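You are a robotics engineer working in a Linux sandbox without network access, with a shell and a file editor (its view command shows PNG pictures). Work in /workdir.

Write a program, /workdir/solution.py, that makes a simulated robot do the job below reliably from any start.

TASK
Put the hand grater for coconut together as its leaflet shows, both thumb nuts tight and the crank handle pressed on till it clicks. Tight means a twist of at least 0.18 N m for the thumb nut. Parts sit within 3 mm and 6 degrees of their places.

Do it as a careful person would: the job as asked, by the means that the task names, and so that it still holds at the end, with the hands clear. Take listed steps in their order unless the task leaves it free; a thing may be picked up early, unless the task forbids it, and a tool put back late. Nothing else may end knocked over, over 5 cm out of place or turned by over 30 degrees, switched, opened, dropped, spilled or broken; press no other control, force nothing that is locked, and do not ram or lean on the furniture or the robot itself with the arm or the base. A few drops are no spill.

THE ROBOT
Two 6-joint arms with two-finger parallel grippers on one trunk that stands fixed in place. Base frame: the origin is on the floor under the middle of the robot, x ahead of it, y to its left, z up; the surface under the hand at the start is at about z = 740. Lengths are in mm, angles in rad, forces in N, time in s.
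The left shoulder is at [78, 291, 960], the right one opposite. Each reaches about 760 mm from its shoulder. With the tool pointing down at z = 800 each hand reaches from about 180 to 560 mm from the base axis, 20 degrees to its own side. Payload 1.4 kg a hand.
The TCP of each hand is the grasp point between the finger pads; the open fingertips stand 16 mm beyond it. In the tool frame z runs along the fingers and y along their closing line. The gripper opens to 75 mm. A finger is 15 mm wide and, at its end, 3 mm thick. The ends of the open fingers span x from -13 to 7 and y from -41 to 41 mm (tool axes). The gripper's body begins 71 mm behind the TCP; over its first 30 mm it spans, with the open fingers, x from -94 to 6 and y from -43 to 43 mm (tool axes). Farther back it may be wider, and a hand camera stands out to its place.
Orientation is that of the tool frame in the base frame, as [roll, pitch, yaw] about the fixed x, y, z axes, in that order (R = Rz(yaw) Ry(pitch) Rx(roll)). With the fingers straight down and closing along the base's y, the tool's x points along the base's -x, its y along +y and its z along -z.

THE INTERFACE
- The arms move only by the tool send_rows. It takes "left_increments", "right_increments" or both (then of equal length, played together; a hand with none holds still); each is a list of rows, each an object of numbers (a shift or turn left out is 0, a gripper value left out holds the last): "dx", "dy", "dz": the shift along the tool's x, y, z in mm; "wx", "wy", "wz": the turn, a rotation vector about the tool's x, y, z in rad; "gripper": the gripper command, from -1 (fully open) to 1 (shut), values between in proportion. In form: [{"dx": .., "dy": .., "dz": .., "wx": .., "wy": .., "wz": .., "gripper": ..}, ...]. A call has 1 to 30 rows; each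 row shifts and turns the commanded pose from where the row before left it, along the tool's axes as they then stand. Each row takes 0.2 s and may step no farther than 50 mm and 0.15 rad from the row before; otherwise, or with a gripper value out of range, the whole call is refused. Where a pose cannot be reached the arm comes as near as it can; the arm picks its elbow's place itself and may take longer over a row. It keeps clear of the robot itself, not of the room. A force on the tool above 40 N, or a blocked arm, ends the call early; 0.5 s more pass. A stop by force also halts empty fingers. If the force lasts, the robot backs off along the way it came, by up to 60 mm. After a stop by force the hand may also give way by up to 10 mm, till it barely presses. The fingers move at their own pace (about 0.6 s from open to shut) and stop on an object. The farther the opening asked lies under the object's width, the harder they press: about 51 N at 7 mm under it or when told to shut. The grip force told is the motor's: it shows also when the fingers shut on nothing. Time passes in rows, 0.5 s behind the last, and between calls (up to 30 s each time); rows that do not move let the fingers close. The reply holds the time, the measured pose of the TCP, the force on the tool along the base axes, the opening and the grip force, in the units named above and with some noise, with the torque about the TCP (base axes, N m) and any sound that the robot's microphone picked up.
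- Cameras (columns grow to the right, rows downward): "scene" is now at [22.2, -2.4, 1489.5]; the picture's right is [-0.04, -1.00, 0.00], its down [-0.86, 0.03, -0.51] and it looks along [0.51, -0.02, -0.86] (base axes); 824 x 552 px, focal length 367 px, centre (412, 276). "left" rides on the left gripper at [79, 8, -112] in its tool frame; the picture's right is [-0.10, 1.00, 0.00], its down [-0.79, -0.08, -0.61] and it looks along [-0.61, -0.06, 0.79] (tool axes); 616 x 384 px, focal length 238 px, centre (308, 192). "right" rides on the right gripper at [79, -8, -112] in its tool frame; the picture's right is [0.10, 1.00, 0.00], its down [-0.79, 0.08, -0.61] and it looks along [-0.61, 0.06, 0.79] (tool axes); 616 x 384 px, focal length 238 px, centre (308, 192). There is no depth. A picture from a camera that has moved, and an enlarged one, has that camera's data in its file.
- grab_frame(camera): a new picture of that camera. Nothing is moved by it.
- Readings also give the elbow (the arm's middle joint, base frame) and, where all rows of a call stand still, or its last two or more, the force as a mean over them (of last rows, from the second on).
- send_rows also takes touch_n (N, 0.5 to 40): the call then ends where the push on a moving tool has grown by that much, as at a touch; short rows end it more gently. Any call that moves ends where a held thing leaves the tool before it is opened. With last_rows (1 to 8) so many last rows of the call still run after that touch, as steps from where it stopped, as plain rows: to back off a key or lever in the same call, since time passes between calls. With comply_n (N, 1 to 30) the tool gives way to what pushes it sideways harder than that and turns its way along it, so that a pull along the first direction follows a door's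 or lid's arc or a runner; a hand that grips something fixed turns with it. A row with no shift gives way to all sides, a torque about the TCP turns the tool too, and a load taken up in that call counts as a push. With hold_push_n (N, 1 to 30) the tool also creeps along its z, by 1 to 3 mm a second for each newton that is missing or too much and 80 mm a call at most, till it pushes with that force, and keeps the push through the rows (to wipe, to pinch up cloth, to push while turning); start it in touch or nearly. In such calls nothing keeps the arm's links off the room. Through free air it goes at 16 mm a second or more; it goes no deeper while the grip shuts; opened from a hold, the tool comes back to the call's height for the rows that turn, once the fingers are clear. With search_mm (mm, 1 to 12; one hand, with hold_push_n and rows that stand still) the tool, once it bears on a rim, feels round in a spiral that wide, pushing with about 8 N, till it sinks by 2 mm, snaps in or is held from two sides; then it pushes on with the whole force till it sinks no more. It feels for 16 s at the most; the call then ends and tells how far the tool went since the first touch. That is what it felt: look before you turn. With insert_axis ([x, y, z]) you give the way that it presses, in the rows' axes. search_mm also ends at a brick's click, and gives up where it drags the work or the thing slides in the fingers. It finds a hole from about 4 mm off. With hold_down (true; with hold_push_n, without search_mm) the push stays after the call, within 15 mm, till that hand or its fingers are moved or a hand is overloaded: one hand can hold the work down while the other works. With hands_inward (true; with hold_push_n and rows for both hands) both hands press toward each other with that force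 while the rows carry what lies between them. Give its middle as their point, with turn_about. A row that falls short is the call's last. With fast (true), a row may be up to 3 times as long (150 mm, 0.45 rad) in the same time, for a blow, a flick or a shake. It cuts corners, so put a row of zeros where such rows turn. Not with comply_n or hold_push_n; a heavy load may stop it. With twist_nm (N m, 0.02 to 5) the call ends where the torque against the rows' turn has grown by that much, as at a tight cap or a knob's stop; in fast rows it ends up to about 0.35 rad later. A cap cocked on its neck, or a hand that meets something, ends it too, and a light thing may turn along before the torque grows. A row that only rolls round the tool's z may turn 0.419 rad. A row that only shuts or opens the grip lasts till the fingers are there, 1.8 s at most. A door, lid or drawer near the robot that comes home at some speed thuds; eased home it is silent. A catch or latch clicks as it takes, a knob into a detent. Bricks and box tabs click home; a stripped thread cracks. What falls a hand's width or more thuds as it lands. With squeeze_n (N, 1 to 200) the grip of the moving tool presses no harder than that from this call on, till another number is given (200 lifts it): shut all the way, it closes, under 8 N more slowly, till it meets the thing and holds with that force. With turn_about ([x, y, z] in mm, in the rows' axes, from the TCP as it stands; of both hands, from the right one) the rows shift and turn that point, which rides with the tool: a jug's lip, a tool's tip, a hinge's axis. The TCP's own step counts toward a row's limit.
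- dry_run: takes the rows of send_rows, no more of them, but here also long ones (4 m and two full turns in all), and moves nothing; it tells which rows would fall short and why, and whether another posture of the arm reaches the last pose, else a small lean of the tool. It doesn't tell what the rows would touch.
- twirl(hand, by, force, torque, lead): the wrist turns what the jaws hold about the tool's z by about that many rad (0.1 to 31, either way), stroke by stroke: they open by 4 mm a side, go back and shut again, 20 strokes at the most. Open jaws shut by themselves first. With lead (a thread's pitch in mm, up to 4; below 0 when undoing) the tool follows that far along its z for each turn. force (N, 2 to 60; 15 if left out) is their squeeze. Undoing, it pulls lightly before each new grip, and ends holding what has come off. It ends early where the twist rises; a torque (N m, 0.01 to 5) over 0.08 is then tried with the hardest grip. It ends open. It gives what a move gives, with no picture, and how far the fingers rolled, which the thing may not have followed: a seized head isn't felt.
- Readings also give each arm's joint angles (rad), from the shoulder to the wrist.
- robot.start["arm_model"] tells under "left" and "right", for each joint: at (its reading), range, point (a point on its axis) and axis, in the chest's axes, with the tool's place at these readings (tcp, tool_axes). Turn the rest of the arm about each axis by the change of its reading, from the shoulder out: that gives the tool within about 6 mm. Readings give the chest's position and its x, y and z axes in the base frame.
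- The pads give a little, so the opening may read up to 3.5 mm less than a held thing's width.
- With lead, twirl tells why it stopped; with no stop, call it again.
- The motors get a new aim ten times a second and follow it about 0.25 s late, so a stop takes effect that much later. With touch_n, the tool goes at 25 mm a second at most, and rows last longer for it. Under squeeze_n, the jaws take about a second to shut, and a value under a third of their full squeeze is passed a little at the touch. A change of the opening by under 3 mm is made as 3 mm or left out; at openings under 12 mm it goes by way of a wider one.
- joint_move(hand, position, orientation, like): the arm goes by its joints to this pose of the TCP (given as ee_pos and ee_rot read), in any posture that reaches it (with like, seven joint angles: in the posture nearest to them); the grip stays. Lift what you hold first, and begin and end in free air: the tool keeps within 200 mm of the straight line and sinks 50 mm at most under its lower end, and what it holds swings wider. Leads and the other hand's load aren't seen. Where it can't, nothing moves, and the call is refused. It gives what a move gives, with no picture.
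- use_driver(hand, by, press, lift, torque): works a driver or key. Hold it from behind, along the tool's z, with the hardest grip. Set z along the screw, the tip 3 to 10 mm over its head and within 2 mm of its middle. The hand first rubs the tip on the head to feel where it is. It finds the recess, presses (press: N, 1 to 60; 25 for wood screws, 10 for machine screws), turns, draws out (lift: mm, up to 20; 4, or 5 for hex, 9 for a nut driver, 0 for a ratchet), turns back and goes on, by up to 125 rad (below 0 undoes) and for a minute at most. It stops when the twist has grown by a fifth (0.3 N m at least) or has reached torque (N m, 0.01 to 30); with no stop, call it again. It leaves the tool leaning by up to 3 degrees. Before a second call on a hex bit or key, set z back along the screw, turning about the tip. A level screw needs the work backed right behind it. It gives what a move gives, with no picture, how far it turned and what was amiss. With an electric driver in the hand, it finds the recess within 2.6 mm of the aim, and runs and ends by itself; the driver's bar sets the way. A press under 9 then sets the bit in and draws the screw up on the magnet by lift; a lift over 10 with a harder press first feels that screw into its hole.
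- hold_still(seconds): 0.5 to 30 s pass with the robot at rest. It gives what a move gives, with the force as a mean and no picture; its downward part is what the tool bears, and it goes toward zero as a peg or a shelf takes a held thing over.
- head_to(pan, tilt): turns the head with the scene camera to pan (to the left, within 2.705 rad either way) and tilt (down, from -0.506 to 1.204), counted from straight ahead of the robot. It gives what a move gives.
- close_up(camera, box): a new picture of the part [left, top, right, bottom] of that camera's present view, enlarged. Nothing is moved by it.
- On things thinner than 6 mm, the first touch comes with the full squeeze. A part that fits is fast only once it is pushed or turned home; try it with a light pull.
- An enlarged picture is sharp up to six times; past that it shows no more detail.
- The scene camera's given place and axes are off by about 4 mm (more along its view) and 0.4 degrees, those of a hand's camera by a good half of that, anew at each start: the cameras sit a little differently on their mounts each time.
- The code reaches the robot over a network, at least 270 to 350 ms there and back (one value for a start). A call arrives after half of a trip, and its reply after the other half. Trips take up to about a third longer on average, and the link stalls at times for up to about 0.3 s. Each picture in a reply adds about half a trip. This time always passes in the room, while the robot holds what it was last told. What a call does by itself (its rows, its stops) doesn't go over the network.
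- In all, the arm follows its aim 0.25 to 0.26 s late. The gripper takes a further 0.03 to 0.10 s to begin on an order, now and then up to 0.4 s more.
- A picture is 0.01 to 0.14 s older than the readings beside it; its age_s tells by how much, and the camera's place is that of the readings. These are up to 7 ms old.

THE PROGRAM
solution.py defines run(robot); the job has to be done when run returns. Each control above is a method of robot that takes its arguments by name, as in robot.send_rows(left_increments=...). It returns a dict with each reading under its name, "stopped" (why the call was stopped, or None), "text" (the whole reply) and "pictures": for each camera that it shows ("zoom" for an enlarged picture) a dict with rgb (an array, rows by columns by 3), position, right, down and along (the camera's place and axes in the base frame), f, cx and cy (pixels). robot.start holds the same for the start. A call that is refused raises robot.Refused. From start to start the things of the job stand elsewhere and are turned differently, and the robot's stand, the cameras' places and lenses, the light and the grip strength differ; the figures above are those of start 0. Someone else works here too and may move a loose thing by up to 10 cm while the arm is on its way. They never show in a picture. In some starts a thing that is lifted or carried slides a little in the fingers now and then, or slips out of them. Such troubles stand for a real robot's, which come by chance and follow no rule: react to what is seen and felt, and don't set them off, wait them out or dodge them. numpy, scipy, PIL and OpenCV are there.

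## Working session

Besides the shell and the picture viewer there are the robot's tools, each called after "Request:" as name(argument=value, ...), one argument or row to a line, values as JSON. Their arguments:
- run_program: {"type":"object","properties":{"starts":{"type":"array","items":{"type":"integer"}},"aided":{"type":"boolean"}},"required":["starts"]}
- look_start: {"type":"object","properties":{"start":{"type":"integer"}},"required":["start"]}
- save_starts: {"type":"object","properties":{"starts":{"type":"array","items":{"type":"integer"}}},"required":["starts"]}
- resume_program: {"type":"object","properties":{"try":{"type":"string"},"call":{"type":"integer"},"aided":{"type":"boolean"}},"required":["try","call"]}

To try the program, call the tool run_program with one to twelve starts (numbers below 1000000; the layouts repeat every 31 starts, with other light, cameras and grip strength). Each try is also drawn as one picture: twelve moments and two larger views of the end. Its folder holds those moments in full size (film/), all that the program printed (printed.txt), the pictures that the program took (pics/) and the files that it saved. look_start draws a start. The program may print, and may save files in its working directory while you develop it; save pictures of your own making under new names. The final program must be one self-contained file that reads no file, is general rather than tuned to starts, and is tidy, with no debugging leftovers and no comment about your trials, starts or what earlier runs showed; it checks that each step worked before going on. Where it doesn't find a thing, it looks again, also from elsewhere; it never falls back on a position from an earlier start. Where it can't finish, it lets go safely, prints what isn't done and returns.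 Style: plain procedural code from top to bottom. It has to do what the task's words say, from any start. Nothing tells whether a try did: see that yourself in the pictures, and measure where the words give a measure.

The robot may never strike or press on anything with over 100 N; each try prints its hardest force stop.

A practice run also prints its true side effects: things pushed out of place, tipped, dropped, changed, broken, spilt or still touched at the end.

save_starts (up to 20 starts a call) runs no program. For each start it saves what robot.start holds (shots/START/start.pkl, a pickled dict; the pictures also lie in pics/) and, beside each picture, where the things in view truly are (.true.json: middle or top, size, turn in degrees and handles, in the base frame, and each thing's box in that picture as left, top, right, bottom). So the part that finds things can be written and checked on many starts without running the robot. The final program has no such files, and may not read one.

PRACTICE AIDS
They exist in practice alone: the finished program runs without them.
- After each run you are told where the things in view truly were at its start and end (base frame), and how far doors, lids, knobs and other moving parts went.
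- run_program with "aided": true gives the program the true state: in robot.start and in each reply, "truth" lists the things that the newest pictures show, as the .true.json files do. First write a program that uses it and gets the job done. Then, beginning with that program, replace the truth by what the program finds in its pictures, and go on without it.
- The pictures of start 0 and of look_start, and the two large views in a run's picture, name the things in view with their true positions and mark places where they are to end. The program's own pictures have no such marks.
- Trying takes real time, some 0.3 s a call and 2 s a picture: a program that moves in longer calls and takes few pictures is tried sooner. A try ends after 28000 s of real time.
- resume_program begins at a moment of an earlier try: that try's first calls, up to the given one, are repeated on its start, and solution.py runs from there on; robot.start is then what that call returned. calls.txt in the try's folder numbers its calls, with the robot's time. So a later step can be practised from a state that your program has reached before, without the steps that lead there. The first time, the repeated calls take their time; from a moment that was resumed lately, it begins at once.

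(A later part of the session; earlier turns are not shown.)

```bash
cd /workdir && cat src/m6_plan.py src/m6a_find.py
```

```text
# ---------------------------------------------------------------- choosing hands and grips

def grips_at(point, closing, width, opening, tilts=range(-60, 61, 10), down=(0, 0, -1), cost=0., beyond=0., aside=2., fits=True):
    """Grips that close on a point of a part along a line, either way round, tilted about that line.

    A grip that does not fit is only good for moving the part about on the table.
    """
    found = []
    for y in (np.array(closing, float), -np.array(closing, float)):
        for tilt in tilts:
            z = rot(y * tilt * DEG) @ down
            found.append(Bag(T=axes(np.cross(y, z), y, z, point) @ pose((aside, 0, -beyond)), width=width, opening=opening,
                             cost=cost + (tilt / 60) ** 2, fits=fits))
    return found


def spins(axis, step):
    return [pose(w=np.array(axis) * a * DEG) for a in range(0, 360, step)]


def spun(grips, turns):
    return [Bag(**{**vars(grip), 'T': S @ grip.T}) for S in turns for grip in grips]


HALF_TURNS = spins(UP, 180)
GRIPS = dict(
    pan=spun(sum([grips_at((x, 63.7, 29), (0, 1, 0), 2.6, 16, tilts=range(-40, 41, 10), cost=abs(x) / 80) for x in (0, 22, -22)]
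                 + [grips_at((46.7, y, 27), (1, 0, 0), 2.6, 16, cost=.5) for y in (0, 46, -46)], []), HALF_TURNS),
    block=spun(grips_at((0, 14, 33), (1, 0, 0), 23, 42), HALF_TURNS) + grips_at((0, 0, 26), (0, 1, 0), 40, 58, cost=1., aside=5.5, fits=False),
    roller=spun(grips_at((2, 0, 0), (0, 1, 0), 46, 70, tilts=range(-45, 46, 15)), spins((1, 0, 0), 15)),
    hopper=grips_at((0, 0, 36), (0, 1, 0), 56, 75) + grips_at((0, 0, 36), (1, 0, 0), 66, 75, cost=.3),
    nut=spun(grips_at((0, 0, 21), (0, 1, 0), 26, 42, tilts=range(-45, 46, 15)), spins(UP, 15)[:12]),
    crank=sum([grips_at((21.7, 0, -28), (1, 0, 0), 6.6, 26, range(-40, 41, 10), (0, s, 0), beyond=7)
               + grips_at((50, 0, -55), (0, 0, 1), 20.4, 40, range(-45, 46, 15), (0, s, 0), 1., 10, fits=False) for s in (1, -1)], []),
    pusher=spun(grips_at((0, 0, 73), (0, 1, 0), 30, 54, tilts=range(-60, 61, 15)), spins(UP, 15)[:12]),
    frame=spun(sum([grips_at((60, y, 112), (1, 0, 0), 16, 36) for y in (-50, 50)], []), HALF_TURNS))
AHEAD = 45.


def backed(T, d):
    return T @ pose((0, 0, -d))


def pick_poses(T):
    """The poses that a pick with the tool at T goes through."""
    return [T, backed(T, AHEAD / 2), backed(T, AHEAD), shifted(T, UP * 35)]


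def strain(hand, stacks, push=None):
    """A cost for how near the joints come to their limits in these poses; endless if too near."""
    room = np.min([joint_room(hand, T, push) for T in stacks], 0)
    return np.where(room > .04, 1.5 * np.exp(-np.abs(room) / .12), np.inf)


def crowding(poses, opening, things):
    """A cost for how near the gripper comes to things in these poses; endless if too near."""
    least = np.inf
    for T in poses:
        least = min(least, hand_room(T, opening, things))
        if least < 1.5:
            return np.inf
    return 1.5 * np.exp(-least / 3)


def put_poses(goal, grip):
    T = goal.T @ grip.T
    return [T, shifted(T, goal.above / 2), backed(T, 30)]


def take_costs(hand, take):
    """What it costs in strain and lean to pick with the tool at each of a stack of poses."""
    corners = apply(take, np.array([(x, s * y, z) for s in (1, -1) for x, y, z in (
        (109., 29, -96), (109, 29, -139), (-98, 34, -215), (-97, 46, -61), (12, 46, -61))]))
    room = np.minimum(corners[..., 2] - TABLE, off_platform(corners)).min(-1)
    return np.where(room < 2, np.inf, strain(hand, pick_poses(take)) + 1 + take[..., 2, 2] + 2 * np.exp(-np.abs(room) / 12))


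def put_costs(grips, goals, hands):
    """What it costs in strain and lean to put a part down: for each hand, goal and grip."""
    put = np.array([goal.T for goal in goals])[:, None] @ np.array([grip.T for grip in grips])
    above = np.array([goal.above for goal in goals])[:, None]
    costs = np.array([strain(hand, [put, shifted(put, above), backed(put, 30)]) for hand in hands])
    if goals[0].push:
        costs += [strain(hand, [put], -unit(above) * goals[0].push) for hand in hands]
    own = [grip.cost if grip.fits or goals[0].on == 'table' else np.inf for grip in grips]
    return costs + 1 + put[..., 2, 2] + own + np.array([[goal.cost] for goal in goals])


def choose(name, goals, start=None, patience=300):
    """The best hand, grip and goal to take a part from its pose, or from start, to one of the goals, or None."""
    hands, grips, things, best = HANDS, GRIPS[kind_of(name)], obstacles([name]), None
    at_start, checks, holder = {}, 0, now.parts[name].on
    if not goals:
        return None
    if holder in HANDS and start is None:
        hands, grips, at_start = [holder], [Bag(**{**vars(now.grip[holder]), 'T': inv(relative(name))})], {0: 0}
    start = where(name) if start is None else start
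    take = start @ np.array([grip.T for grip in grips])
    costs = put_costs(grips, goals, hands) + (0 if at_start else np.array([take_costs(hand, take) for hand in hands])[:, None])
    for hand, T in now.failed:
        if hand in hands:
            costs[hands.index(hand)] += [.8 * (gap(T, S) @ np.array([1, 100]) < 50) for S in take]
    for index in np.argsort(costs, axis=None):
        h, k, g = np.unravel_index(index, costs.shape)
        if costs[h, k, g] >= (best.cost - .15 if best else np.inf) or checks > patience:
            break
        if g not in at_start:
            at_start[g] = crowding(pick_poses(take[g])[:3], grips[g].opening, things + [(now.parts[name].shape, start)])
        cost = costs[h, k, g] + at_start[g]
        if cost < (best.cost if best else np.inf):
            checks += 1
            cost += crowding(put_poses(goals[k], grips[g]), grips[g].width + 10, things)
            if cost < (best.cost if best else np.inf):
                best = Bag(hand=hands[h], grip=grips[g], goal=goals[k], cost=cost)
    return best


def goal_on(on, T, above, cost=0., push=0.):
    """A place for a part on the frame or the table, and where it is brought first, in that carrier's axes."""
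    S = where(on)
    return Bag(on=on, pose=T, T=S @ T, above=S[:3, :3] @ above, way=-unit(np.array(above, float)), far=norm(above),
               cost=cost, push=push)


def footprint(body, T, grow=0):
    """The cells under a body at T."""
    cells = np.zeros(CELLS, np.uint8)
    corners = (apply(T, body.corners)[:, 1::-1] - CORNER[::-1]) / CELL - .5
    cv2.fillConvexPoly(cells, cv2.convexHull(np.int32(corners * 16)), 1, shift=4)
    return cv2.dilate(cells, np.ones((2 * grow + 1,) * 2)) > 0


def elbow_room(things):
    """For each cell, how far off the table's edge, the clutter and the things are."""
    free = now.table & (now.ground <= TABLE) & ~np.any([footprint(*thing) for thing in things] + [~now.table], 0)
    return cv2.distanceTransform(np.uint8(free), cv2.DIST_L2, 5) * CELL


def spots(name, keep_clear=False):
    """Places on the table for a part, off the cells to keep clear."""
    body, found = now.parts[name].shape, []
    room = np.where(keep_clear, 0, elbow_room(obstacles([name])))
    start = resting(kind_of(name), OUTLINES[kind_of(name)].rests[0])
    middle = apply(where(name), OUTLINES[kind_of(name)].core) * (1, 1, 0)
    places = np.stack(np.meshgrid(np.arange(200, 700, 20), np.arange(-700, 701, 20), [0]), -1).reshape(-1, 3)
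    places = places[(room[cell_of(places)] > 20) & (np.hypot(places[:, 0] - 60, np.abs(places[:, 1]) - 300) < 560)]
    for turn in spins(UP, 20):
        least = room[cell_of(apply(turn @ start, body.dots[::3]) + places[:, None])].min(1)
        found += [goal_on('table', shifted(turn @ start, p), UP * 30, 4 * np.exp(-free / 20) + norm(p - middle) / 500)
                  for p, free in zip(places, least) if free > 0]
    return found


def set_down_plan(name, places):
    """The best plan to set a part down on one of the cheapest places, or a few others, at which it has room."""
    places, things = sorted(places, key=lambda place: place.cost), obstacles([name])
    return choose(name, [place for place in places[:150] + places[150::1 + len(places) // 150]
                         if room_for(now.parts[name].shape, shifted(place.T, UP * 12), things, 10.) > 7])


def relay(name, goals):
    """A plan that sets a part down where it can be taken anew for one of the goals, or None."""
    grips, things = GRIPS[kind_of(name)], obstacles([name])
    G, places = np.array([grip.T for grip in grips]), spots(name)
    if not places or not goals:
        return None
    ends = put_costs(grips, goals, HANDS)
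    for h, g in zip(*np.nonzero(np.isfinite(ends.min(1)))):
        k = ends[h, :, g].argmin()
        ends[h, :, g] += crowding(put_poses(goals[k], grips[g]), grips[g].width + 10, things)
    ends = ends.min(1)
    useful = np.argsort(ends.min(0))[:24]
    take = np.array([place.T for place in places])[:, None] @ G[useful]
    again = np.min([take_costs(hand, take) + ends[h, useful] for h, hand in enumerate(HANDS)], (0, 2))
    for place, cost in zip(places, again):
        place.cost += cost
    places = [place for place in places if place.cost < np.inf]
    for _ in range(12):
        plan = set_down_plan(name, places)
        if not plan or choose(name, goals, start=plan.goal.T):
            return plan
        places = [place for place in places if gap(place.T, plan.goal.T) @ np.array([1, 80]) > 60]
    return None
# ---------------------------------------------------------------- finding parts in a picture

def outline(core, radius, step, turns, merit, rests):
    """How a kind is searched for: a disc that shows its paint, the steps, the merit of a find, and how it can lie."""
    return Bag(core=np.array(core, float), radius=radius, step=step, turns=turns, merit=merit, rests=rests)


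OUTLINES = dict(
    frame=outline((0, 0, 18), 60, 10., range(0, 180, 6), .6, [(0, 0, 0)]),
    hopper=outline((0, 0, 3), 54, 6., range(0, 180, 6), .54, [(0, 0, 0)]),
    pan=outline((0, 0, 20), 36, 6., range(0, 180, 6), .61, [(0, 0, 0)]),
    roller=outline((0, 0, 0), 14, 4., range(0, 360, 6), .5, [(0, 0, 0)]),
    crank=outline((12, 0, 0), 6, 2.5, range(0, 360, 8), .62, [(88, 0, 0)]),
    block=outline((0, 0, 18), 9, 2.5, range(0, 180, 10), .54, [(0, 0, 0)]),
    nut=outline((0, 0, 18), 6, 2.5, [0], .58, [(0, 0, 0)]),
    pusher=outline((0, 0, 50), 20, 3.5, range(0, 180, 12), .59, [(0, 0, 0)]))
WOOD = PAINTS.index('wood')


def ring(radius, count=8):
    t = np.arange(count) * 2 * np.pi / count
    return np.c_[np.cos(t), np.sin(t), np.zeros(count)] * radius


def resting(kind, turn):
    """The pose of a part that lies on the table, turned so, with its core over the origin."""
    T = pose(w=np.array(turn) * DEG)
    return shifted(T, apply(T, OUTLINES[kind].core) * (-1, -1, 0) + UP * (TABLE - apply(T, SHAPES[kind].corners)[:, 2].min()))


def masked(view, covers):
    """The pixels that these solids hide."""
    mask = np.zeros(view.rgb.shape[:2], np.uint8)
    for solids, T, _ in covers:
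        for C in (apply(T, s.corners) for s in solids):
            if C[:, 2].min() > 1:
                cv2.fillConvexPoly(mask, cv2.convexHull(np.int32(project(view, C).clip(-9999, 9999))), 1)
    return mask > 0


def in_sight(view, unhidden, C):
    """Which of the points C (camera axes) show in a view, and their pixels."""
    u = project(view, C)
    return (C[..., 2] > 20) & (u > 0).all(-1) & (u < np.array(unhidden.shape[::-1]) - 1).all(-1) & pixels(unhidden[None], 0, u), u


def gripper_pixels(view):
    mask = masked(view, [view.gripper])
    mask[int(.7 * len(mask)):, int(.3 * mask.shape[1]):int(.74 * mask.shape[1])] = True
    return mask


def unhidden(view):
    """The pixels that show neither the gripper nor a known part."""
    return ~morph(masked(view, covers_in(view)) | gripper_pixels(view), cv2.MORPH_DILATE, 3)


def sightings(view, kind, rest):
    """Poses on the table at which a wide view may show a part of that kind, with their scores, best first."""
    sort, body, T = OUTLINES[kind], SHAPES[kind], resting(kind, rest)
    back, free, paint = inv(camera(view.hand)), unhidden(view), PAINTS.index(body.solids[0].paint)
    core, reach = apply(T, sort.core), norm(apply(T, body.corners)[:, :2], axis=1).max()
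    places = np.stack(np.meshgrid(np.arange(60, 820, sort.step), np.arange(-820, 820, sort.step), [0]), -1).reshape(-1, 3)
    C = apply(back, places + core)
    places = places[in_sight(view, free, C)[0] & (norm(C, axis=1) < 620)]
    promise = np.ones(len(places))
    for points, layer, least in ((core + ring(sort.radius), paint, .7), (UP * TABLE + ring(reach + 12, 16), WOOD, .3)):
        shows, u = in_sight(view, free, apply(back, places[:, None] + points))
        share = np.sum(shows & pixels(view.paints, layer, u), 1) / np.maximum(shows.sum(1), .6 * len(points))
        places, promise = places[share >= least], (promise * share)[share >= least]
    busy = np.min([cv2.GaussianBlur(edges * free, (0, 0), 9) for edges in edge_maps(view)], 0)
    promise *= pixels(busy[None], 0, project(view, apply(back, places + core))) if paint == WOOD else 1
    scale = min(1, 620 / (sort.step * view.f))
    small, found = shrunk(view, scale), []
    for _ in range(12 if paint == WOOD else 5):
        if not promise.any():
            break
        patch = norm(places - places[promise.argmax()], axis=1) < 40 + reach / 4
        P, promise = places[patch & (promise > 0)], promise * ~patch
        for angle in sort.turns:
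            S = pose(w=UP * angle * DEG) @ T
            points = edge_points(small, body, back @ shifted(S, P.mean(0)), [], 2.)
            few = slice(None, None, 1 + len(points.u) // 70)
            if len(points.u) < 10:
                continue
            C = apply(back @ S, points.P[few]) + (P @ back[:3, :3].T)[:, None]
            shows, u = in_sight(view, free, C)
            n, side = points.n[few], np.round(np.arctan2(points.n[few, 1], points.n[few, 0]) * 8 / np.pi).astype(int) % 8
            inside, outside = [pixels(view.paints, points.paint[few], u + k * n / scale) for k in (-2, 2.5)]
            score = pixels(edge_maps(small), side, project(small, C)) * (.4 + .6 * inside)
            score *= 1 - .6 * (outside & points.rim[few] & (points.paint[few] != WOOD))
            score = np.sum(score * shows, 1) / np.maximum(shows.sum(1), .8 * len(n))
            found += [Bag(T=shifted(S, P[k]), score=score[k]) for k in np.argsort(-score)[:2]]
    best = []
    for one in sorted(found, key=lambda one: -one.score):
        if len(best) < 6 and all(gap(one.T, b.T) @ np.array([1, 50]) > 25 for b in best):
            best.append(one)
    return best


def share_in_sight(view, name):
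    """How much of a part's edges would show in a view if its own solids alone hid them."""
    body, T = now.parts[name].shape, inv(camera(view.hand)) @ where(name)
    C = apply(T, body.dots)
    shows, u = in_sight(view, np.ones(view.rgb.shape[:2], bool), C)
    for solids, S, _ in covers_in(view, name):
        shows &= ~hidden(solids, apply(inv(S), C), inv(S)[:3, 3], 0)
    return shows.mean()


def merit_of(name, fit):
    """How surely a fit shows that part: by its edges, its paint within them, and other paint around them."""
    if not fit or not fit.good:
        return 0
    body, view, points = now.parts[name].shape, fit.view, fit.points
    paint = body.solids[0].paint
    paints = {s.paint for s in body.solids} | ({'steel'} if paint == 'black' else set())
    within = masked(view, [(body.solids, fit.T, 0)])
    inner = morph(within, cv2.MORPH_ERODE, 3) & ~masked(view, [view.gripper])
    filled = view.paints[[PAINTS.index(p) for p in paints]].any(0)[inner].sum() / max(inner.sum(), 1)
    beside = (points.u + (3 + view.f / 200) * points.n)[points.rim]
    beside = beside[~pixels((within | masked(view, covers_in(view, name)))[None], 0, beside)]
    alike = pixels(view.paints, PAINTS.index(paint), beside) & ~pixels(view.paints, WOOD, beside)
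    return fit.quality * filled * (1 - alike.sum() / max(len(beside), 1) * (.15 if paint in ('steel', 'red') else .8))


def try_sighting(view, name, T):
    """Note a part as it was sighted, along that line of sight, and measure it in an enlarged view."""
    sort = OUTLINES[kind_of(name)]
    note(name, 'table', T, flat_spread(T, 60, 1.5 / len(sort.turns) if len(sort.turns) > 1 else .01))
    sight = unit(apply(inv(T), camera(view.hand)[:3, 3]) - sort.core)
    A = (np.eye(3) - np.outer(sight, sight)) @ np.c_[np.eye(3), np.cross(sort.core, np.eye(3))] / (.5 * sort.step)
    absorb(slope(lambda: inv(camera(view.hand)) @ where(name), [view.hand, name]), A.T @ A, np.zeros(6))
    fit = measure(view, name)
    return merit_of(name, fit) * (share_in_sight(view, name) > .8)


def spot(wide, name, rests):
    """Look for a part that is not noted yet: try its best sightings, the best also turned, and keep what fits best."""
    sort, before, best = OUTLINES[kind_of(name)], (now.x, now.P), None
    seen = sorted((one for rest in rests for one in sightings(wide, kind_of(name), rest)), key=lambda one: -one.score)
    poses = [one.T for one in seen[:2 + 2 * len(rests)] if one.score > max(.33, .8 * seen[0].score)]
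    for T in poses + [None]:
        if T is None:
            if not best or len(sort.turns) == 1:
                break
            core = apply(best.part.pose, sort.core)
            T = shifted(pose(w=UP * sort.turns.stop / 2 * DEG) @ shifted(best.part.pose, -core), core)
        now.x, now.P = before[0].copy(), before[1].copy()
        merit = try_sighting(photo(wide.hand, apply(T, SHAPES[kind_of(name)].corners)), name, T)
        part = now.parts.pop(name)
        say('sighting', name, round(merit, 2), level(T))
        if merit > (best.merit if best else sort.merit):
            best = Bag(merit=merit, state=(now.x, now.P), part=part)
    now.x, now.P = best.state if best else before
    if best:
        now.parts[name] = best.part
        now.unsure[name] = camera(wide.hand)[:3, 3]
    return bool(best)


def confirm(wide, name):
    """Look at a newly found part from a second place; it is forgotten if it is not there."""
    eye = camera(wide.hand)[:3, 3]
    if norm(eye - now.unsure[name]) > 60 and norm(eye - where(name)[:3, 3]) < 560 and share_in_sight(wide, name) > .85:
        view = photo(wide.hand, apply(where(name), now.parts[name].shape.corners))
        fit = measure(view, name, leeway(name))
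        merit = merit_of(name, fit)
        say('confirm', name, round(merit, 2))
        del now.unsure[name]
        if merit < OUTLINES[kind_of(name)].merit - .1:
            del now.parts[name]


def missing():
    return sorted((name for name in NAMES if name not in now.parts), key=lambda name: list(OUTLINES).index(kind_of(name)))


def search(hand, tipped=False):
    """From where the hand is: tie its camera to the known parts, confirm the new ones and look for the missing ones."""
    look(hand)
    wide = now.view
    if not now.parts or any(fit and fit.good for name, fit in now.fits.items() if now.parts[name].on != hand):
        for name in list(now.unsure):
            confirm(wide, name)
        in_vain = set()
        for name in missing():
            rests = OUTLINES[kind_of(name)].rests
            if kind_of(name) not in in_vain and not spot(wide, name, rests if tipped else rests[:1]):
                in_vain.add(kind_of(name))
    return wide


def hull(points):
    """The cells within the hull of points that are given in cells, column first."""
    return cv2.fillConvexPoly(np.zeros(CELLS, np.uint8), cv2.convexHull(np.int32(np.round(points))), 1) > 0


def morph(cells, how, size):
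    return cv2.morphologyEx(np.uint8(cells), how, np.ones((size, size))) > 0


def map_table(views):
    """From the views of the survey: which cells are bare table, and how high other things may stand on the rest."""
    shown, bare = np.zeros(CELLS), np.zeros(CELLS)
    for view in views:
        steady = now.x[SLOT[view.hand]]
        back = inv(ARM_BASE[view.hand] @ twist(steady[12:18]) @ chain(view.joints + steady[:6]) @ mount(view.hand))
        parts = masked(view, [(part.shape.solids, back @ where(name), 0) for name, part in now.parts.items()])
        covered = morph(parts | gripper_pixels(view), cv2.MORPH_DILATE, 7)
        plain = view.paints[WOOD] & (norm(np.gradient(view.image[..., 0]), axis=0) < .065)
        C = apply(back, CELL_MIDDLES)
        shows, u = in_sight(view, ~covered, C)
        shows &= norm(C, axis=-1) < 750
        shown += shows
        bare += shows & pixels(morph(plain | covered, cv2.MORPH_ERODE, 5)[None], 0, u)
    under = np.any([footprint(part.shape, where(name), 1) for name, part in now.parts.items()], 0)
    clear = under | (bare >= np.maximum(1, .35 * shown))
    corners = cv2.boxPoints(cv2.minAreaRect(np.argwhere(morph(clear, cv2.MORPH_OPEN, 6) | under)[:, ::-1].astype(np.int32)))
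    across = unit(min(corners[1] - corners[0], corners[2] - corners[1], key=norm))
    across *= np.sign(across @ (corners.mean(0) + CORNER[::-1] / CELL))
    top = morph(hull(np.r_[corners, corners + 30 * across]), cv2.MORPH_ERODE, 3)
    clutter = morph(morph(top & ~clear, cv2.MORPH_CLOSE, 3) & ~under, cv2.MORPH_OPEN, 3)
    now.ground = TABLE + clutter * np.clip(1.5 * CELL * cv2.distanceTransform(np.uint8(clutter), cv2.DIST_L2, 5), 80, 200)
    between = hull(np.argwhere(under)[:, ::-1])
    beside = morph(between, cv2.MORPH_DILATE, 13) & morph(bare >= np.maximum(2, .7 * shown), cv2.MORPH_CLOSE, 3)
    now.table = (between | beside) & ~clutter


# ---------------------------------------------------------------- surveying the table

def viewpoint(hand, inward, out, roll):
    """A pose high over the table: turned inward and rolled by these angles, and near (0) or far (1)."""
    side = 1 if hand == 'right' else -1
    return ARM_BASE[hand] @ chain([side * inward * DEG, .1 + .28 * out, 1.55 - .28 * out, 1.44, 0, side * roll * DEG])


def viewpoints():
    return [(hand, viewpoint(hand, inward, out, roll)) for hand in HANDS
            for inward in (-25, 0, 25, 50) for out in (0, 1) for roll in (-95, 0, 95)]


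def look_from(hand, T):
    park(other(hand))
    travel(hand, T, None if held_by(hand) else 0)


def seen_well(hand, T, P):
    """How well the hand's camera would see points with the tool at T, from 0 to 1."""
    lens, C = now.lens[hand], apply(inv(T @ mount(hand)), P)
    u = np.abs(project(lens, C) - lens.centre * (1, .72)) / lens.centre
    behind_hand = (project(lens, C)[..., 1] > lens.centre[1] * (.72 + 1.6 * u[..., 0])) & (u[..., 0] < .5)
    return ((C[..., 2] > 20) & (u < (.88, .6)).all(-1) & ~behind_hand) * np.clip((600 - norm(C, axis=-1)) / 200, 0, 1)


def survey(first=(), near=None):
    """Look from the given places, then from those that show most of what is still wanted, till all parts are sure."""
    places, views, first, seen, hand = viewpoints(), [], list(first), np.zeros(CELLS), None
    while first or missing() or now.unsure:
        if len(views) > 24:
            raise Trouble(f"the {' and '.join(missing() + list(now.unsure))} cannot be found")
        if first:
            hand, T = first.pop(0)
        else:
            known = np.array([where(name)[:3, 3] for name in now.parts] if near is None else [near]).reshape(-1, 3)
            off = norm(CELL_MIDDLES[:, :, None, :2] - known[:, :2], axis=-1).min(-1, initial=600)
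            wanted = (np.exp(-(off / 150) ** 2) + .01) * .3 ** seen * bool(missing())

            def gain(place):
                sure = sum(seen_well(*place, where(name)[:3, 3]) for name, eye in now.unsure.items()
                           if norm((place[1] @ mount(place[0]))[:3, 3] - eye) > 80)
                return (np.sum(wanted * seen_well(*place, CELL_MIDDLES)) / (wanted.sum() + 1e-9) + sure / 3) * (1 if place[0] == hand else .8)

            hand, T = places.pop(int(np.argmax([gain(place) for place in places])))
        look_from(hand, T)
        views.append(search(hand, tipped=near is not None))
        seen += seen_well(hand, T, CELL_MIDDLES)
        say('view', hand, 'missing', missing(), 'unsure', list(now.unsure))
    return views
```

```bash
cd /workdir && cat src/m7_handle.py src/m8a_tow.py src/m9_run.py
```

```text
# ---------------------------------------------------------------- picking up and letting go

EMPTY = 1.  # shut fingers read less than this opening


def park(hand):
    """Draw a hand back to its own side."""
    side = 1 if hand == 'left' else -1
    goal = ARM_BASE[hand] @ chain([side * .9, -.1, 1.75, 1.4, 0, 0])
    if gap(tool(hand), goal)[0] > 60:
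        travel(hand, goal)


def reach_for(hand, name, grip):
    """Bring the open fingers round a part; before they come near it, look and correct till they are in line."""
    def ahead(back):
        return backed(where(name) @ grip.T, back)

    body = [(now.parts[name].shape, where(name))]
    mouth = next((back for back in range(20, 60, 4) if hand_room(ahead(back), grip.opening, body) > 7), 60)
    park(other(hand))
    if hover(hand, ahead(max(AHEAD, mouth + 10)), grip.opening):
        must_see(hand, name)
    now.failed.append((hand, ahead(0)))
    approach(hand, ahead(max(AHEAD, mouth + 10)), grip.opening)
    must_see(hand, name)
    for _ in range(4):
        ease_in_air(hand, ahead(mouth))
        must_see(hand, name)
        off = untwist(inv(tool(hand)) @ ahead(mouth))
        say('reach', mouth, off[:3], off[3:] / DEG)
        if abs(off[1]) < (grip.opening - grip.width) / 6 and norm(off[:3]) < 6:
            break
    ease(hand, ahead(0), step=12., shake=.6)


def pick(hand, name, grip):
    reach_for(hand, name, grip)
    T = twist(untwist(inv(tool(hand)) @ where(name) @ grip.T) * (1, 0, 1, 0, 1, 0)) @ inv(grip.T)
    set_grip(hand, 0, squeeze_n=200)
    if not max(grip.width - 4.5, EMPTY) < opening_of(hand) < grip.width + 3:
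        raise Trouble(f'the fingers did not close well on the {name}')
    now.grip[hand], now.picked_at[hand] = grip, tool(hand)
    note(name, hand, T, grip_spread(T, 1.5, .035))
    under_platform = off_platform(apply(where(name), now.parts[name].shape.dots) + UP * 35).min() < 6
    now.way_back[hand] = shifted(tool(hand), (90, 0, 12) if under_platform else UP * 35)
    if under_platform:
        slide(hand, shifted(tool(hand), UP * 12), step=8.)
    slide(hand, now.way_back[hand], step=15.)
    must_see(hand, name)
    now.failed.pop()


def let_go(hand, on):
    """Stop pushing, open the fingers and draw back; the part is then noted on the table or the frame."""
    name, T = held_by(hand), tool(hand)
    note(name, on, inv(where(on)) @ where(name), spread(1.5, .03))
    now.way_back[hand] = backed(T, 34)
    slide(hand, T)
    set_grip(hand, now.grip[hand].width + 10)
    slide(hand, now.way_back.pop(hand), step=10.)


def aim(hand, goal, shift=0):
    """The tool's pose that brings its part to the goal, which is told on the frame or the table."""
    return shifted(where(goal.on) @ goal.pose, shift) @ inv(relative(held_by(hand)))


def miss(name, goal):
    """Where a part is, in the axes of its goal's carrier: its shift from the goal and its turn."""
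    T = inv(where(goal.on)) @ where(name)
    return T[:3, 3] - goal.pose[:3, 3], rotvec(T[:3, :3] @ goal.pose[:3, :3].T)


def put_down(hand, goal):
    """Set the held part down on the table."""
    name = held_by(hand)
    approach(hand, aim(hand, goal, goal.above))
    look(hand, name)
    ease_in_air(hand, aim(hand, goal, UP * 8), step=12.)
    look(hand, name)
    ease(hand, aim(hand, goal), -UP * 2.5, step=6.)
    look(hand, name)
    let_go(hand, 'table')
    T = shifted(goal.pose, (where(name)[:3, 3] - goal.pose[:3, 3]) * (1, 1, 0))
    note(name, 'table', T, flat_spread(T, 2.5, .04))


def move(name, plan):
    """Take a part to another place on the table."""
    say('MOVE', name, plan.hand, round(plan.cost, 2), untwist(plan.grip.T), level(plan.goal.T))
    if held_by(plan.hand) != name:
        pick(plan.hand, name, plan.grip)
    put_down(plan.hand, plan.goal)
    must_see(plan.hand, name)


def move_aside(name, keep_clear):
    plan = set_down_plan(name, spots(name, keep_clear))
    if not plan:
        raise Trouble(f'there is no other place for the {name}')
    move(name, plan)


def cells_near(P, mm):
    return norm(CELL_MIDDLES[..., :2] - P[:2], axis=-1) < mm


def make_way(name, goals):
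    """Where no plan is found: move a part that is in the way, or else allow the hand nearer to the clutter."""
    for blocker in [n for n, part in now.parts.items() if part.on == 'table' and n not in (name, 'frame')]:
        part = now.parts.pop(blocker)
        helps = choose(name, goals()) or relay(name, goals())
        now.parts[blocker] = part
        if helps:
            return move_aside(blocker, cells_near(where(blocker)[:3, 3], 70) | cells_near(where(name)[:3, 3], 130))
    near = cells_near(where(name)[:3, 3], 130) | cells_near(where('frame')[:3, 3], 230)
    now.ground = np.where(near, cv2.erode(now.ground, np.ones((3, 3))), now.ground)


def fetch(name, goals):
    """Have a part in hand for one of the goals. Where no grip suits both ends, set it down elsewhere first."""
    for _ in range(5):
        plan = choose(name, goals())
        if plan:
            say('PLAN', name, plan.hand, round(plan.cost, 2), untwist(plan.grip.T), untwist(plan.goal.pose))
            if held_by(plan.hand) != name:
                pick(plan.hand, name, plan.grip)
            return plan
        plan = relay(name, goals())
        if plan:
            move(name, plan)
        else:
            make_way(name, goals)
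    raise Trouble(f'no grip takes the {name} to its place')


# ---------------------------------------------------------------- putting a part into a fit

def toward(goal):
    return where(goal.on)[:3, :3] @ goal.way


def left_to_go(name, goal):
    return -miss(name, goal)[0] @ goal.way


def mouth_of(name, goal):
    """How far before its goal a part begins to come near what is there."""
    things = [(now.parts[n].shape, where(n)) for n in now.parts if n == 'frame' or now.parts[n].on == 'frame']
    T = where(goal.on) @ goal.pose
    return next((back for back in np.arange(goal.far, 0, -1.)
                 if room_for(now.parts[name].shape, shifted(T, -toward(goal) * back), things, 8.) < 6), 0)


def line_up(hand, goal, back, mm, deg):
    """Hold the part that far before its goal, and look and correct till it is in line."""
    name = held_by(hand)
    for tries in range(7):
        ease_in_air(hand, aim(hand, goal, -toward(goal) * back), step=15.)
        must_see(hand, name, goal.on)
        off, turned = miss(name, goal)
        say('line up', off, turned / DEG)
        if max(norm(np.cross(off, goal.way)) / mm, norm(turned) / (deg * DEG)) < 1 + .15 * tries:
            break


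def advance(hand, goal, back, push):
    """Ease the part on till it is that far before its goal, pushing so hard. Tells by how much it fell short."""
    name = held_by(hand)
    ease(hand, aim(hand, goal, -toward(goal) * back), toward(goal) * push, step=8.)
    doubt_more(name, grip_spread(relative(name), .3, .012))
    must_see(hand, name, goal.on)
    say('advance', back, push, miss(name, goal)[0], miss(name, goal)[1] / DEG)
    return left_to_go(name, goal) - back


def stir(hand, goal):
    """Press a part that has caught lightly on, and feel round for the way in. Friction makes the spiral narrower."""
    way = toward(goal)
    T = aim(hand, goal, way * (2 - left_to_go(held_by(hand), goal)))
    across = unit(np.cross(way, (1, 1, 1)))
    play(hand, [order_for(hand, shifted(T, rot(way * .66 * k) @ across * (3.5 + .18 * k)), way) for k in range(29)])


def work_in(hand, goal, back, pushes, near):
    """Bring the part that far before its goal, with these pushes in turn. Tells whether it got there."""
    for tries, push in enumerate(pushes):
        if tries == 1:
            stir(hand, goal)
        short = advance(hand, goal, back, push)
        if short < -3.5 - 3 * bool(back) or norm(np.cross(miss(held_by(hand), goal)[0], goal.way)) > 6:
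            return False
        if short < near:
            return True
    return False


def peek(hand, goal):
    """A wide part hides its place, so look at that from one side first."""
    places = [shifted(aim(hand, goal, goal.above) @ pose((0, side, 0)), UP * 20) for side in (130, -130)]
    for T in sorted(places, key=lambda T: gap(T, tool(hand))[0]):
        T = arm_errors(hand)[0] @ chain(within_reach(hand, T))
        if min(hand_room(T, 75, obstacles()), room_for(SHAPES['hopper'], T @ relative('hopper'), obstacles())) > 12:
            travel(hand, T)
            must_see(hand, 'hopper', 'frame')
            if fitted('frame'):
                return
    now.lost.add('frame')
    raise Trouble(f'the {hand} camera does not find the frame')


def put_in(hand, goal, mm, deg, pushes=(1.5, 3, 5, 8), near=1.2):
    """Carry the held part to a fit and put it in.

    Where it catches, draw it back and line it up anew, also a little nearer or farther: the camera judges that worst.
    """
    name = held_by(hand)
    if name == 'hopper':
        peek(hand, goal)
    approach(hand, aim(hand, goal, goal.above))
    ease_in_air(hand, aim(hand, goal, goal.above))
    must_see(hand, name, goal.on)
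    mouth = mouth_of(name, goal)
    sight = goal.pose[:3, 3] - (inv(where(goal.on)) @ camera(hand))[:3, 3]
    farther = unit(sight - goal.way * (sight @ goal.way))
    say('mouth', mouth)
    for aside in (0, 1.5, -1.5, 0, 3, -3):
        mark = Bag(**{**vars(goal), 'pose': shifted(goal.pose, farther * aside)})
        line_up(hand, mark, mouth, mm, deg)
        if (all(work_in(hand, mark, back, (0, 1, 2.5), 3) for back in np.arange(mouth - 11, 4, -25))
                and work_in(hand, mark, 0, pushes, near)):
            return
        slide(hand, shifted(tool(hand), toward(goal) * (left_to_go(name, goal) - mouth - 2)), step=10.)
    raise Trouble(f'the {name} does not go in')
# ---------------------------------------------------------------- drawing the frame nearer
#
# The thumb nuts are hard to fit with the arm stretched, so a frame that stands far off is slid into easy reach.

EASY_REACH, LIFT = 475., 8.


def farthest_stud(shift):
    studs = apply(where('frame'), [(60, 55, 0), (-60, -55, 0)]) + shift
    return np.min([norm((studs - ARM_BASE[hand][:3, 3])[:, :2], axis=1) for hand in HANDS], 0).max()


def corridor(shift):
    """The cells that the frame comes near when it is slid by that much."""
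    corners = apply(where('frame'), SHAPES['frame'].solids[0].corners)
    return footprint(Bag(corners=np.r_[corners, corners + shift]), np.eye(4), 2)


def tow_grip(shift, skip):
    """The best hand and grip to slide the frame by that much, or None. The named parts will be out of the way."""
    take = where('frame') @ np.array([grip.T for grip in GRIPS['frame']])
    load = [name for name, part in now.parts.items() if part.on == 'frame']
    pull, best = unit(shift) * (10 + 2 * len(load)) + UP * LIFT, None
    things, others = obstacles(skip), obstacles([*skip, *load, 'frame'])
    for hand in HANDS:
        bent = np.abs([wind_up(inv(ARM_BASE[hand]) @ shifted(take, shift * s), pull) for s in (0, 1)]).max((0, 2))
        costs = (take_costs(hand, take) + strain(hand, [take, shifted(take, shift)], pull) + strain(hand, pick_poses(shifted(take, shift)))
                 + np.where(bent < .4, (bent / .2) ** 2, np.inf)
                 + (np.cross(take[:, :3, 3] - where('frame')[:3, 3], unit(shift))[:, 2] / 60) ** 2)
        for k in np.argsort(costs)[:8]:
            if costs[k] < (best.cost if best else np.inf):
                grip = GRIPS['frame'][k]
                cost = costs[k] + crowding(pick_poses(take[k])[:3], grip.opening, things)
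                cost += crowding([shifted(take[k], shift * s + UP * dz) for s in (.3, .6, 1) for dz in (0, -12)], grip.opening, others)
                if cost < (best.cost if best else np.inf):
                    best = Bag(hand=hand, grip=grip, cost=cost, shift=shift, force=pull @ unit(shift), blockers=skip)
    return best


def crank_fits_after(shift):
    frame = now.parts['frame']
    sides, home = [crank_side()] if now.parts['roller'].on == 'frame' else HALF_TURNS, frame.pose
    frame.pose = shifted(home, shift)
    fits = any(crank_cost(S) < np.inf for S in sides)
    frame.pose = home
    return fits


def tow_plan():
    """Where to slide the frame, how, and which parts are in its way; or None if it is best left where it is."""
    def stretch(shift):
        return max(farthest_stud(shift) - EASY_REACH, 0) / 20

    loose = {name: footprint(part.shape, where(name)) for name, part in now.parts.items() if part.on == 'table' and name != 'frame'}
    free, here, choices = now.table & (now.ground <= TABLE), corridor(0), []
    for x, y in product(range(-240, 1, 15), range(-210, 211, 15)):
        shift = np.array([x, y, 0.])
        cost = 1 + stretch(shift) + norm(shift) / 150
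        if cost < stretch(0) and free[corridor(shift) & ~here].all():
            way = corridor(shift) & ~here
            blockers = [name for name, cells in loose.items() if (cells & way).any()]
            choices.append((cost + 1.2 * len(blockers), shift, blockers))
    for cost, shift, blockers in sorted(choices, key=lambda choice: choice[0])[:40]:
        plan = cost < stretch(0) and tow_grip(shift, blockers)
        if plan and crank_fits_after(shift):
            return plan
    return None


def tow(hand, grip, shift, force):
    """Pinch a wall and pull, as hard as it takes and a little upward, till the frame has come that far."""
    reach_for(hand, 'frame', grip)
    now.failed.pop()
    set_grip(hand, 0, squeeze_n=200)
    if abs(opening_of(hand) - grip.width) > 4:
        raise Trouble('the fingers did not close well on the frame')
    start, frame, most = tool(hand), now.parts['frame'], force + 7
    home, force = frame.pose, force - 6
    for _ in range(24):
        come = (tool(hand)[:3, 3] - start[:3, 3]) * (1, 1, 0)
        if (shift - come) @ unit(shift) < 8:
            break
        step = unit(shift - come) * min(20, norm(shift - come))
        pull = unit(step) * force + UP * LIFT
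        blocked = play(hand, straight(hand, order_for(hand, shifted(start, come + step), pull), 12.), ends_by='blocked')
        moved = (tool(hand)[:3, 3] - start[:3, 3]) * (1, 1, 0) - come
        say('tow', come + moved, force, err(hand, shifted(start, come + moved)), truth_of('grater frame'))
        force += np.clip(.12 * (step - moved) @ unit(step), -2, 2)
        frame.pose = shifted(home, come + moved)
        now.way_back[hand] = backed(shifted(start, come + moved), AHEAD)
        doubt_more('frame', flat_spread(where('frame'), 2, .02))
        if blocked or force > most:
            break
    slide(hand, axes(*start[:3, :3].T, tool(hand)[:3, 3]), step=15.)
    set_grip(hand, grip.opening)
    slide(hand, now.way_back.pop(hand), step=12.)
    must_see(hand, 'frame')


def draw_near():
    """Slide the frame nearer if that is worth it. After a few tries it stays where it is."""
    while now.tows < 3 and (plan := tow_plan()):
        say('TOW', plan.hand, plan.shift, plan.blockers, untwist(plan.grip.T), round(plan.cost, 1), farthest_stud(0), farthest_stud(plan.shift))
        if plan.blockers:
            move_aside(plan.blockers[0], corridor(plan.shift))
        else:
            now.tows += 1
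            tow(plan.hand, plan.grip, plan.shift, plan.force)


def fit_block(name):
    if not np.isfinite(put_costs(GRIPS['block'], block_goals(), HANDS)).any():
        draw_near()
    seat(name, block_goals)


def fit_hopper(name):
    if now.parts[name].on == 'table':
        draw_near()
    seat(name, hopper_goals, .5, 3.)
# ---------------------------------------------------------------- after a trouble

def put_back(hand):
    """Lower what a hand holds, in whatever pose, to where it was picked up."""
    name = held_by(hand)
    approach(hand, shifted(now.picked_at[hand], UP * 35))
    ease(hand, shifted(now.picked_at[hand], UP * 2), step=6., shake=.5)
    now.grip[hand] = Bag(width=opening_of(hand))
    let_go(hand, 'table')
    now.lost.add(name)


def draw_back(hand):
    """Bring a hand out of wherever it is, and see whether and how it still holds its part."""
    name = held_by(hand)
    if name:
        call('hold_still', seconds=.8)
        doubt_more(name, grip_spread(relative(name), 3, .08))
        now.lost.discard(name)
        if opening_of(hand) < EMPTY:
            note(name, 'table', where(name), spread(1, .01))
            now.lost.add(name)
    if hand in now.way_back:
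        if not held_by(hand):
            slide(hand, tool(hand))
            set_grip(hand, opening_of(hand) + 14)
        slide(hand, now.way_back.pop(hand), step=12.)
    if held_by(hand) and not look(hand, name):
        put_back(hand)


def find_again(name):
    """Look for a lost part from high up: first where it was, then all around."""
    near = where(name)[:3, 3]
    in_air = now.parts[name].on == 'table' and apply(where(name), now.parts[name].shape.corners)[:, 2].min() > TABLE + 6
    places = sorted(viewpoints(), key=lambda place: -seen_well(*place, near) + norm(place[1][:3, 3] - near) / 1000)
    for hand, T in places[:0 if in_air else 2 if now.parts[name].on == 'table' else 5]:
        look_from(hand, T)
        if look(hand, name):
            return
    if name == 'frame':
        raise Trouble('the frame cannot be found')
    del now.parts[name]
    survey(near=near)


def recover():
    for hand in HANDS:
        draw_back(hand)
    while now.lost:
        find_again(now.lost.pop())
    survey()


def persist(step, name):
    """Do a step; after a trouble, learn anew how things stand and try again."""
    for tries in range(6):
        try:
            if tries:
                recover()
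            return step(name)
        except Trouble as why:
            print(f'{name}: {why}')
            say('TROUBLE', name, why)
    raise Trouble(f'the {name} could not be fitted')


def finish():
    """Set down what is still held, and take the hands away."""
    for hand in HANDS:
        try:
            draw_back(hand)
            if held_by(hand):
                plan = set_down_plan(held_by(hand), spots(held_by(hand)))
                if plan:
                    put_down(hand, plan.goal)
            park(hand)
        except Trouble as why:
            print(why)


# ---------------------------------------------------------------- the job

def find_parts(_):
    first = [(hand, viewpoint(hand, *place)) for hand in HANDS for place in ((25, 0, 0), (30, 1, 95), (25, 1, -95), (-20, 1, 0))]
    map_table(survey(first))


STEPS = [('parts', find_parts),
         ('pan', fit_pan),
         ('block 1', fit_block),
         ('block 2', fit_block),
         ('roller', lambda name: seat(name, roller_goals)),
         ('hopper', fit_hopper),
         ('nut 1', fit_nut),
         ('nut 2', fit_nut),
         ('crank', fit_crank),
         ('pusher', lambda name: seat(name, pusher_goals))]


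def run(robot):
    begin(robot)
    to_do = list(STEPS)
    try:
        while to_do:
            name, step = to_do[0]
            persist(step, name)
            say('DONE', name)
            to_do.pop(0)
    except Trouble as why:
        print(why)
    finish()
    print('Not done: ' + ', '.join(name for name, _ in to_do) if to_do else 'The grater is put together.')
```

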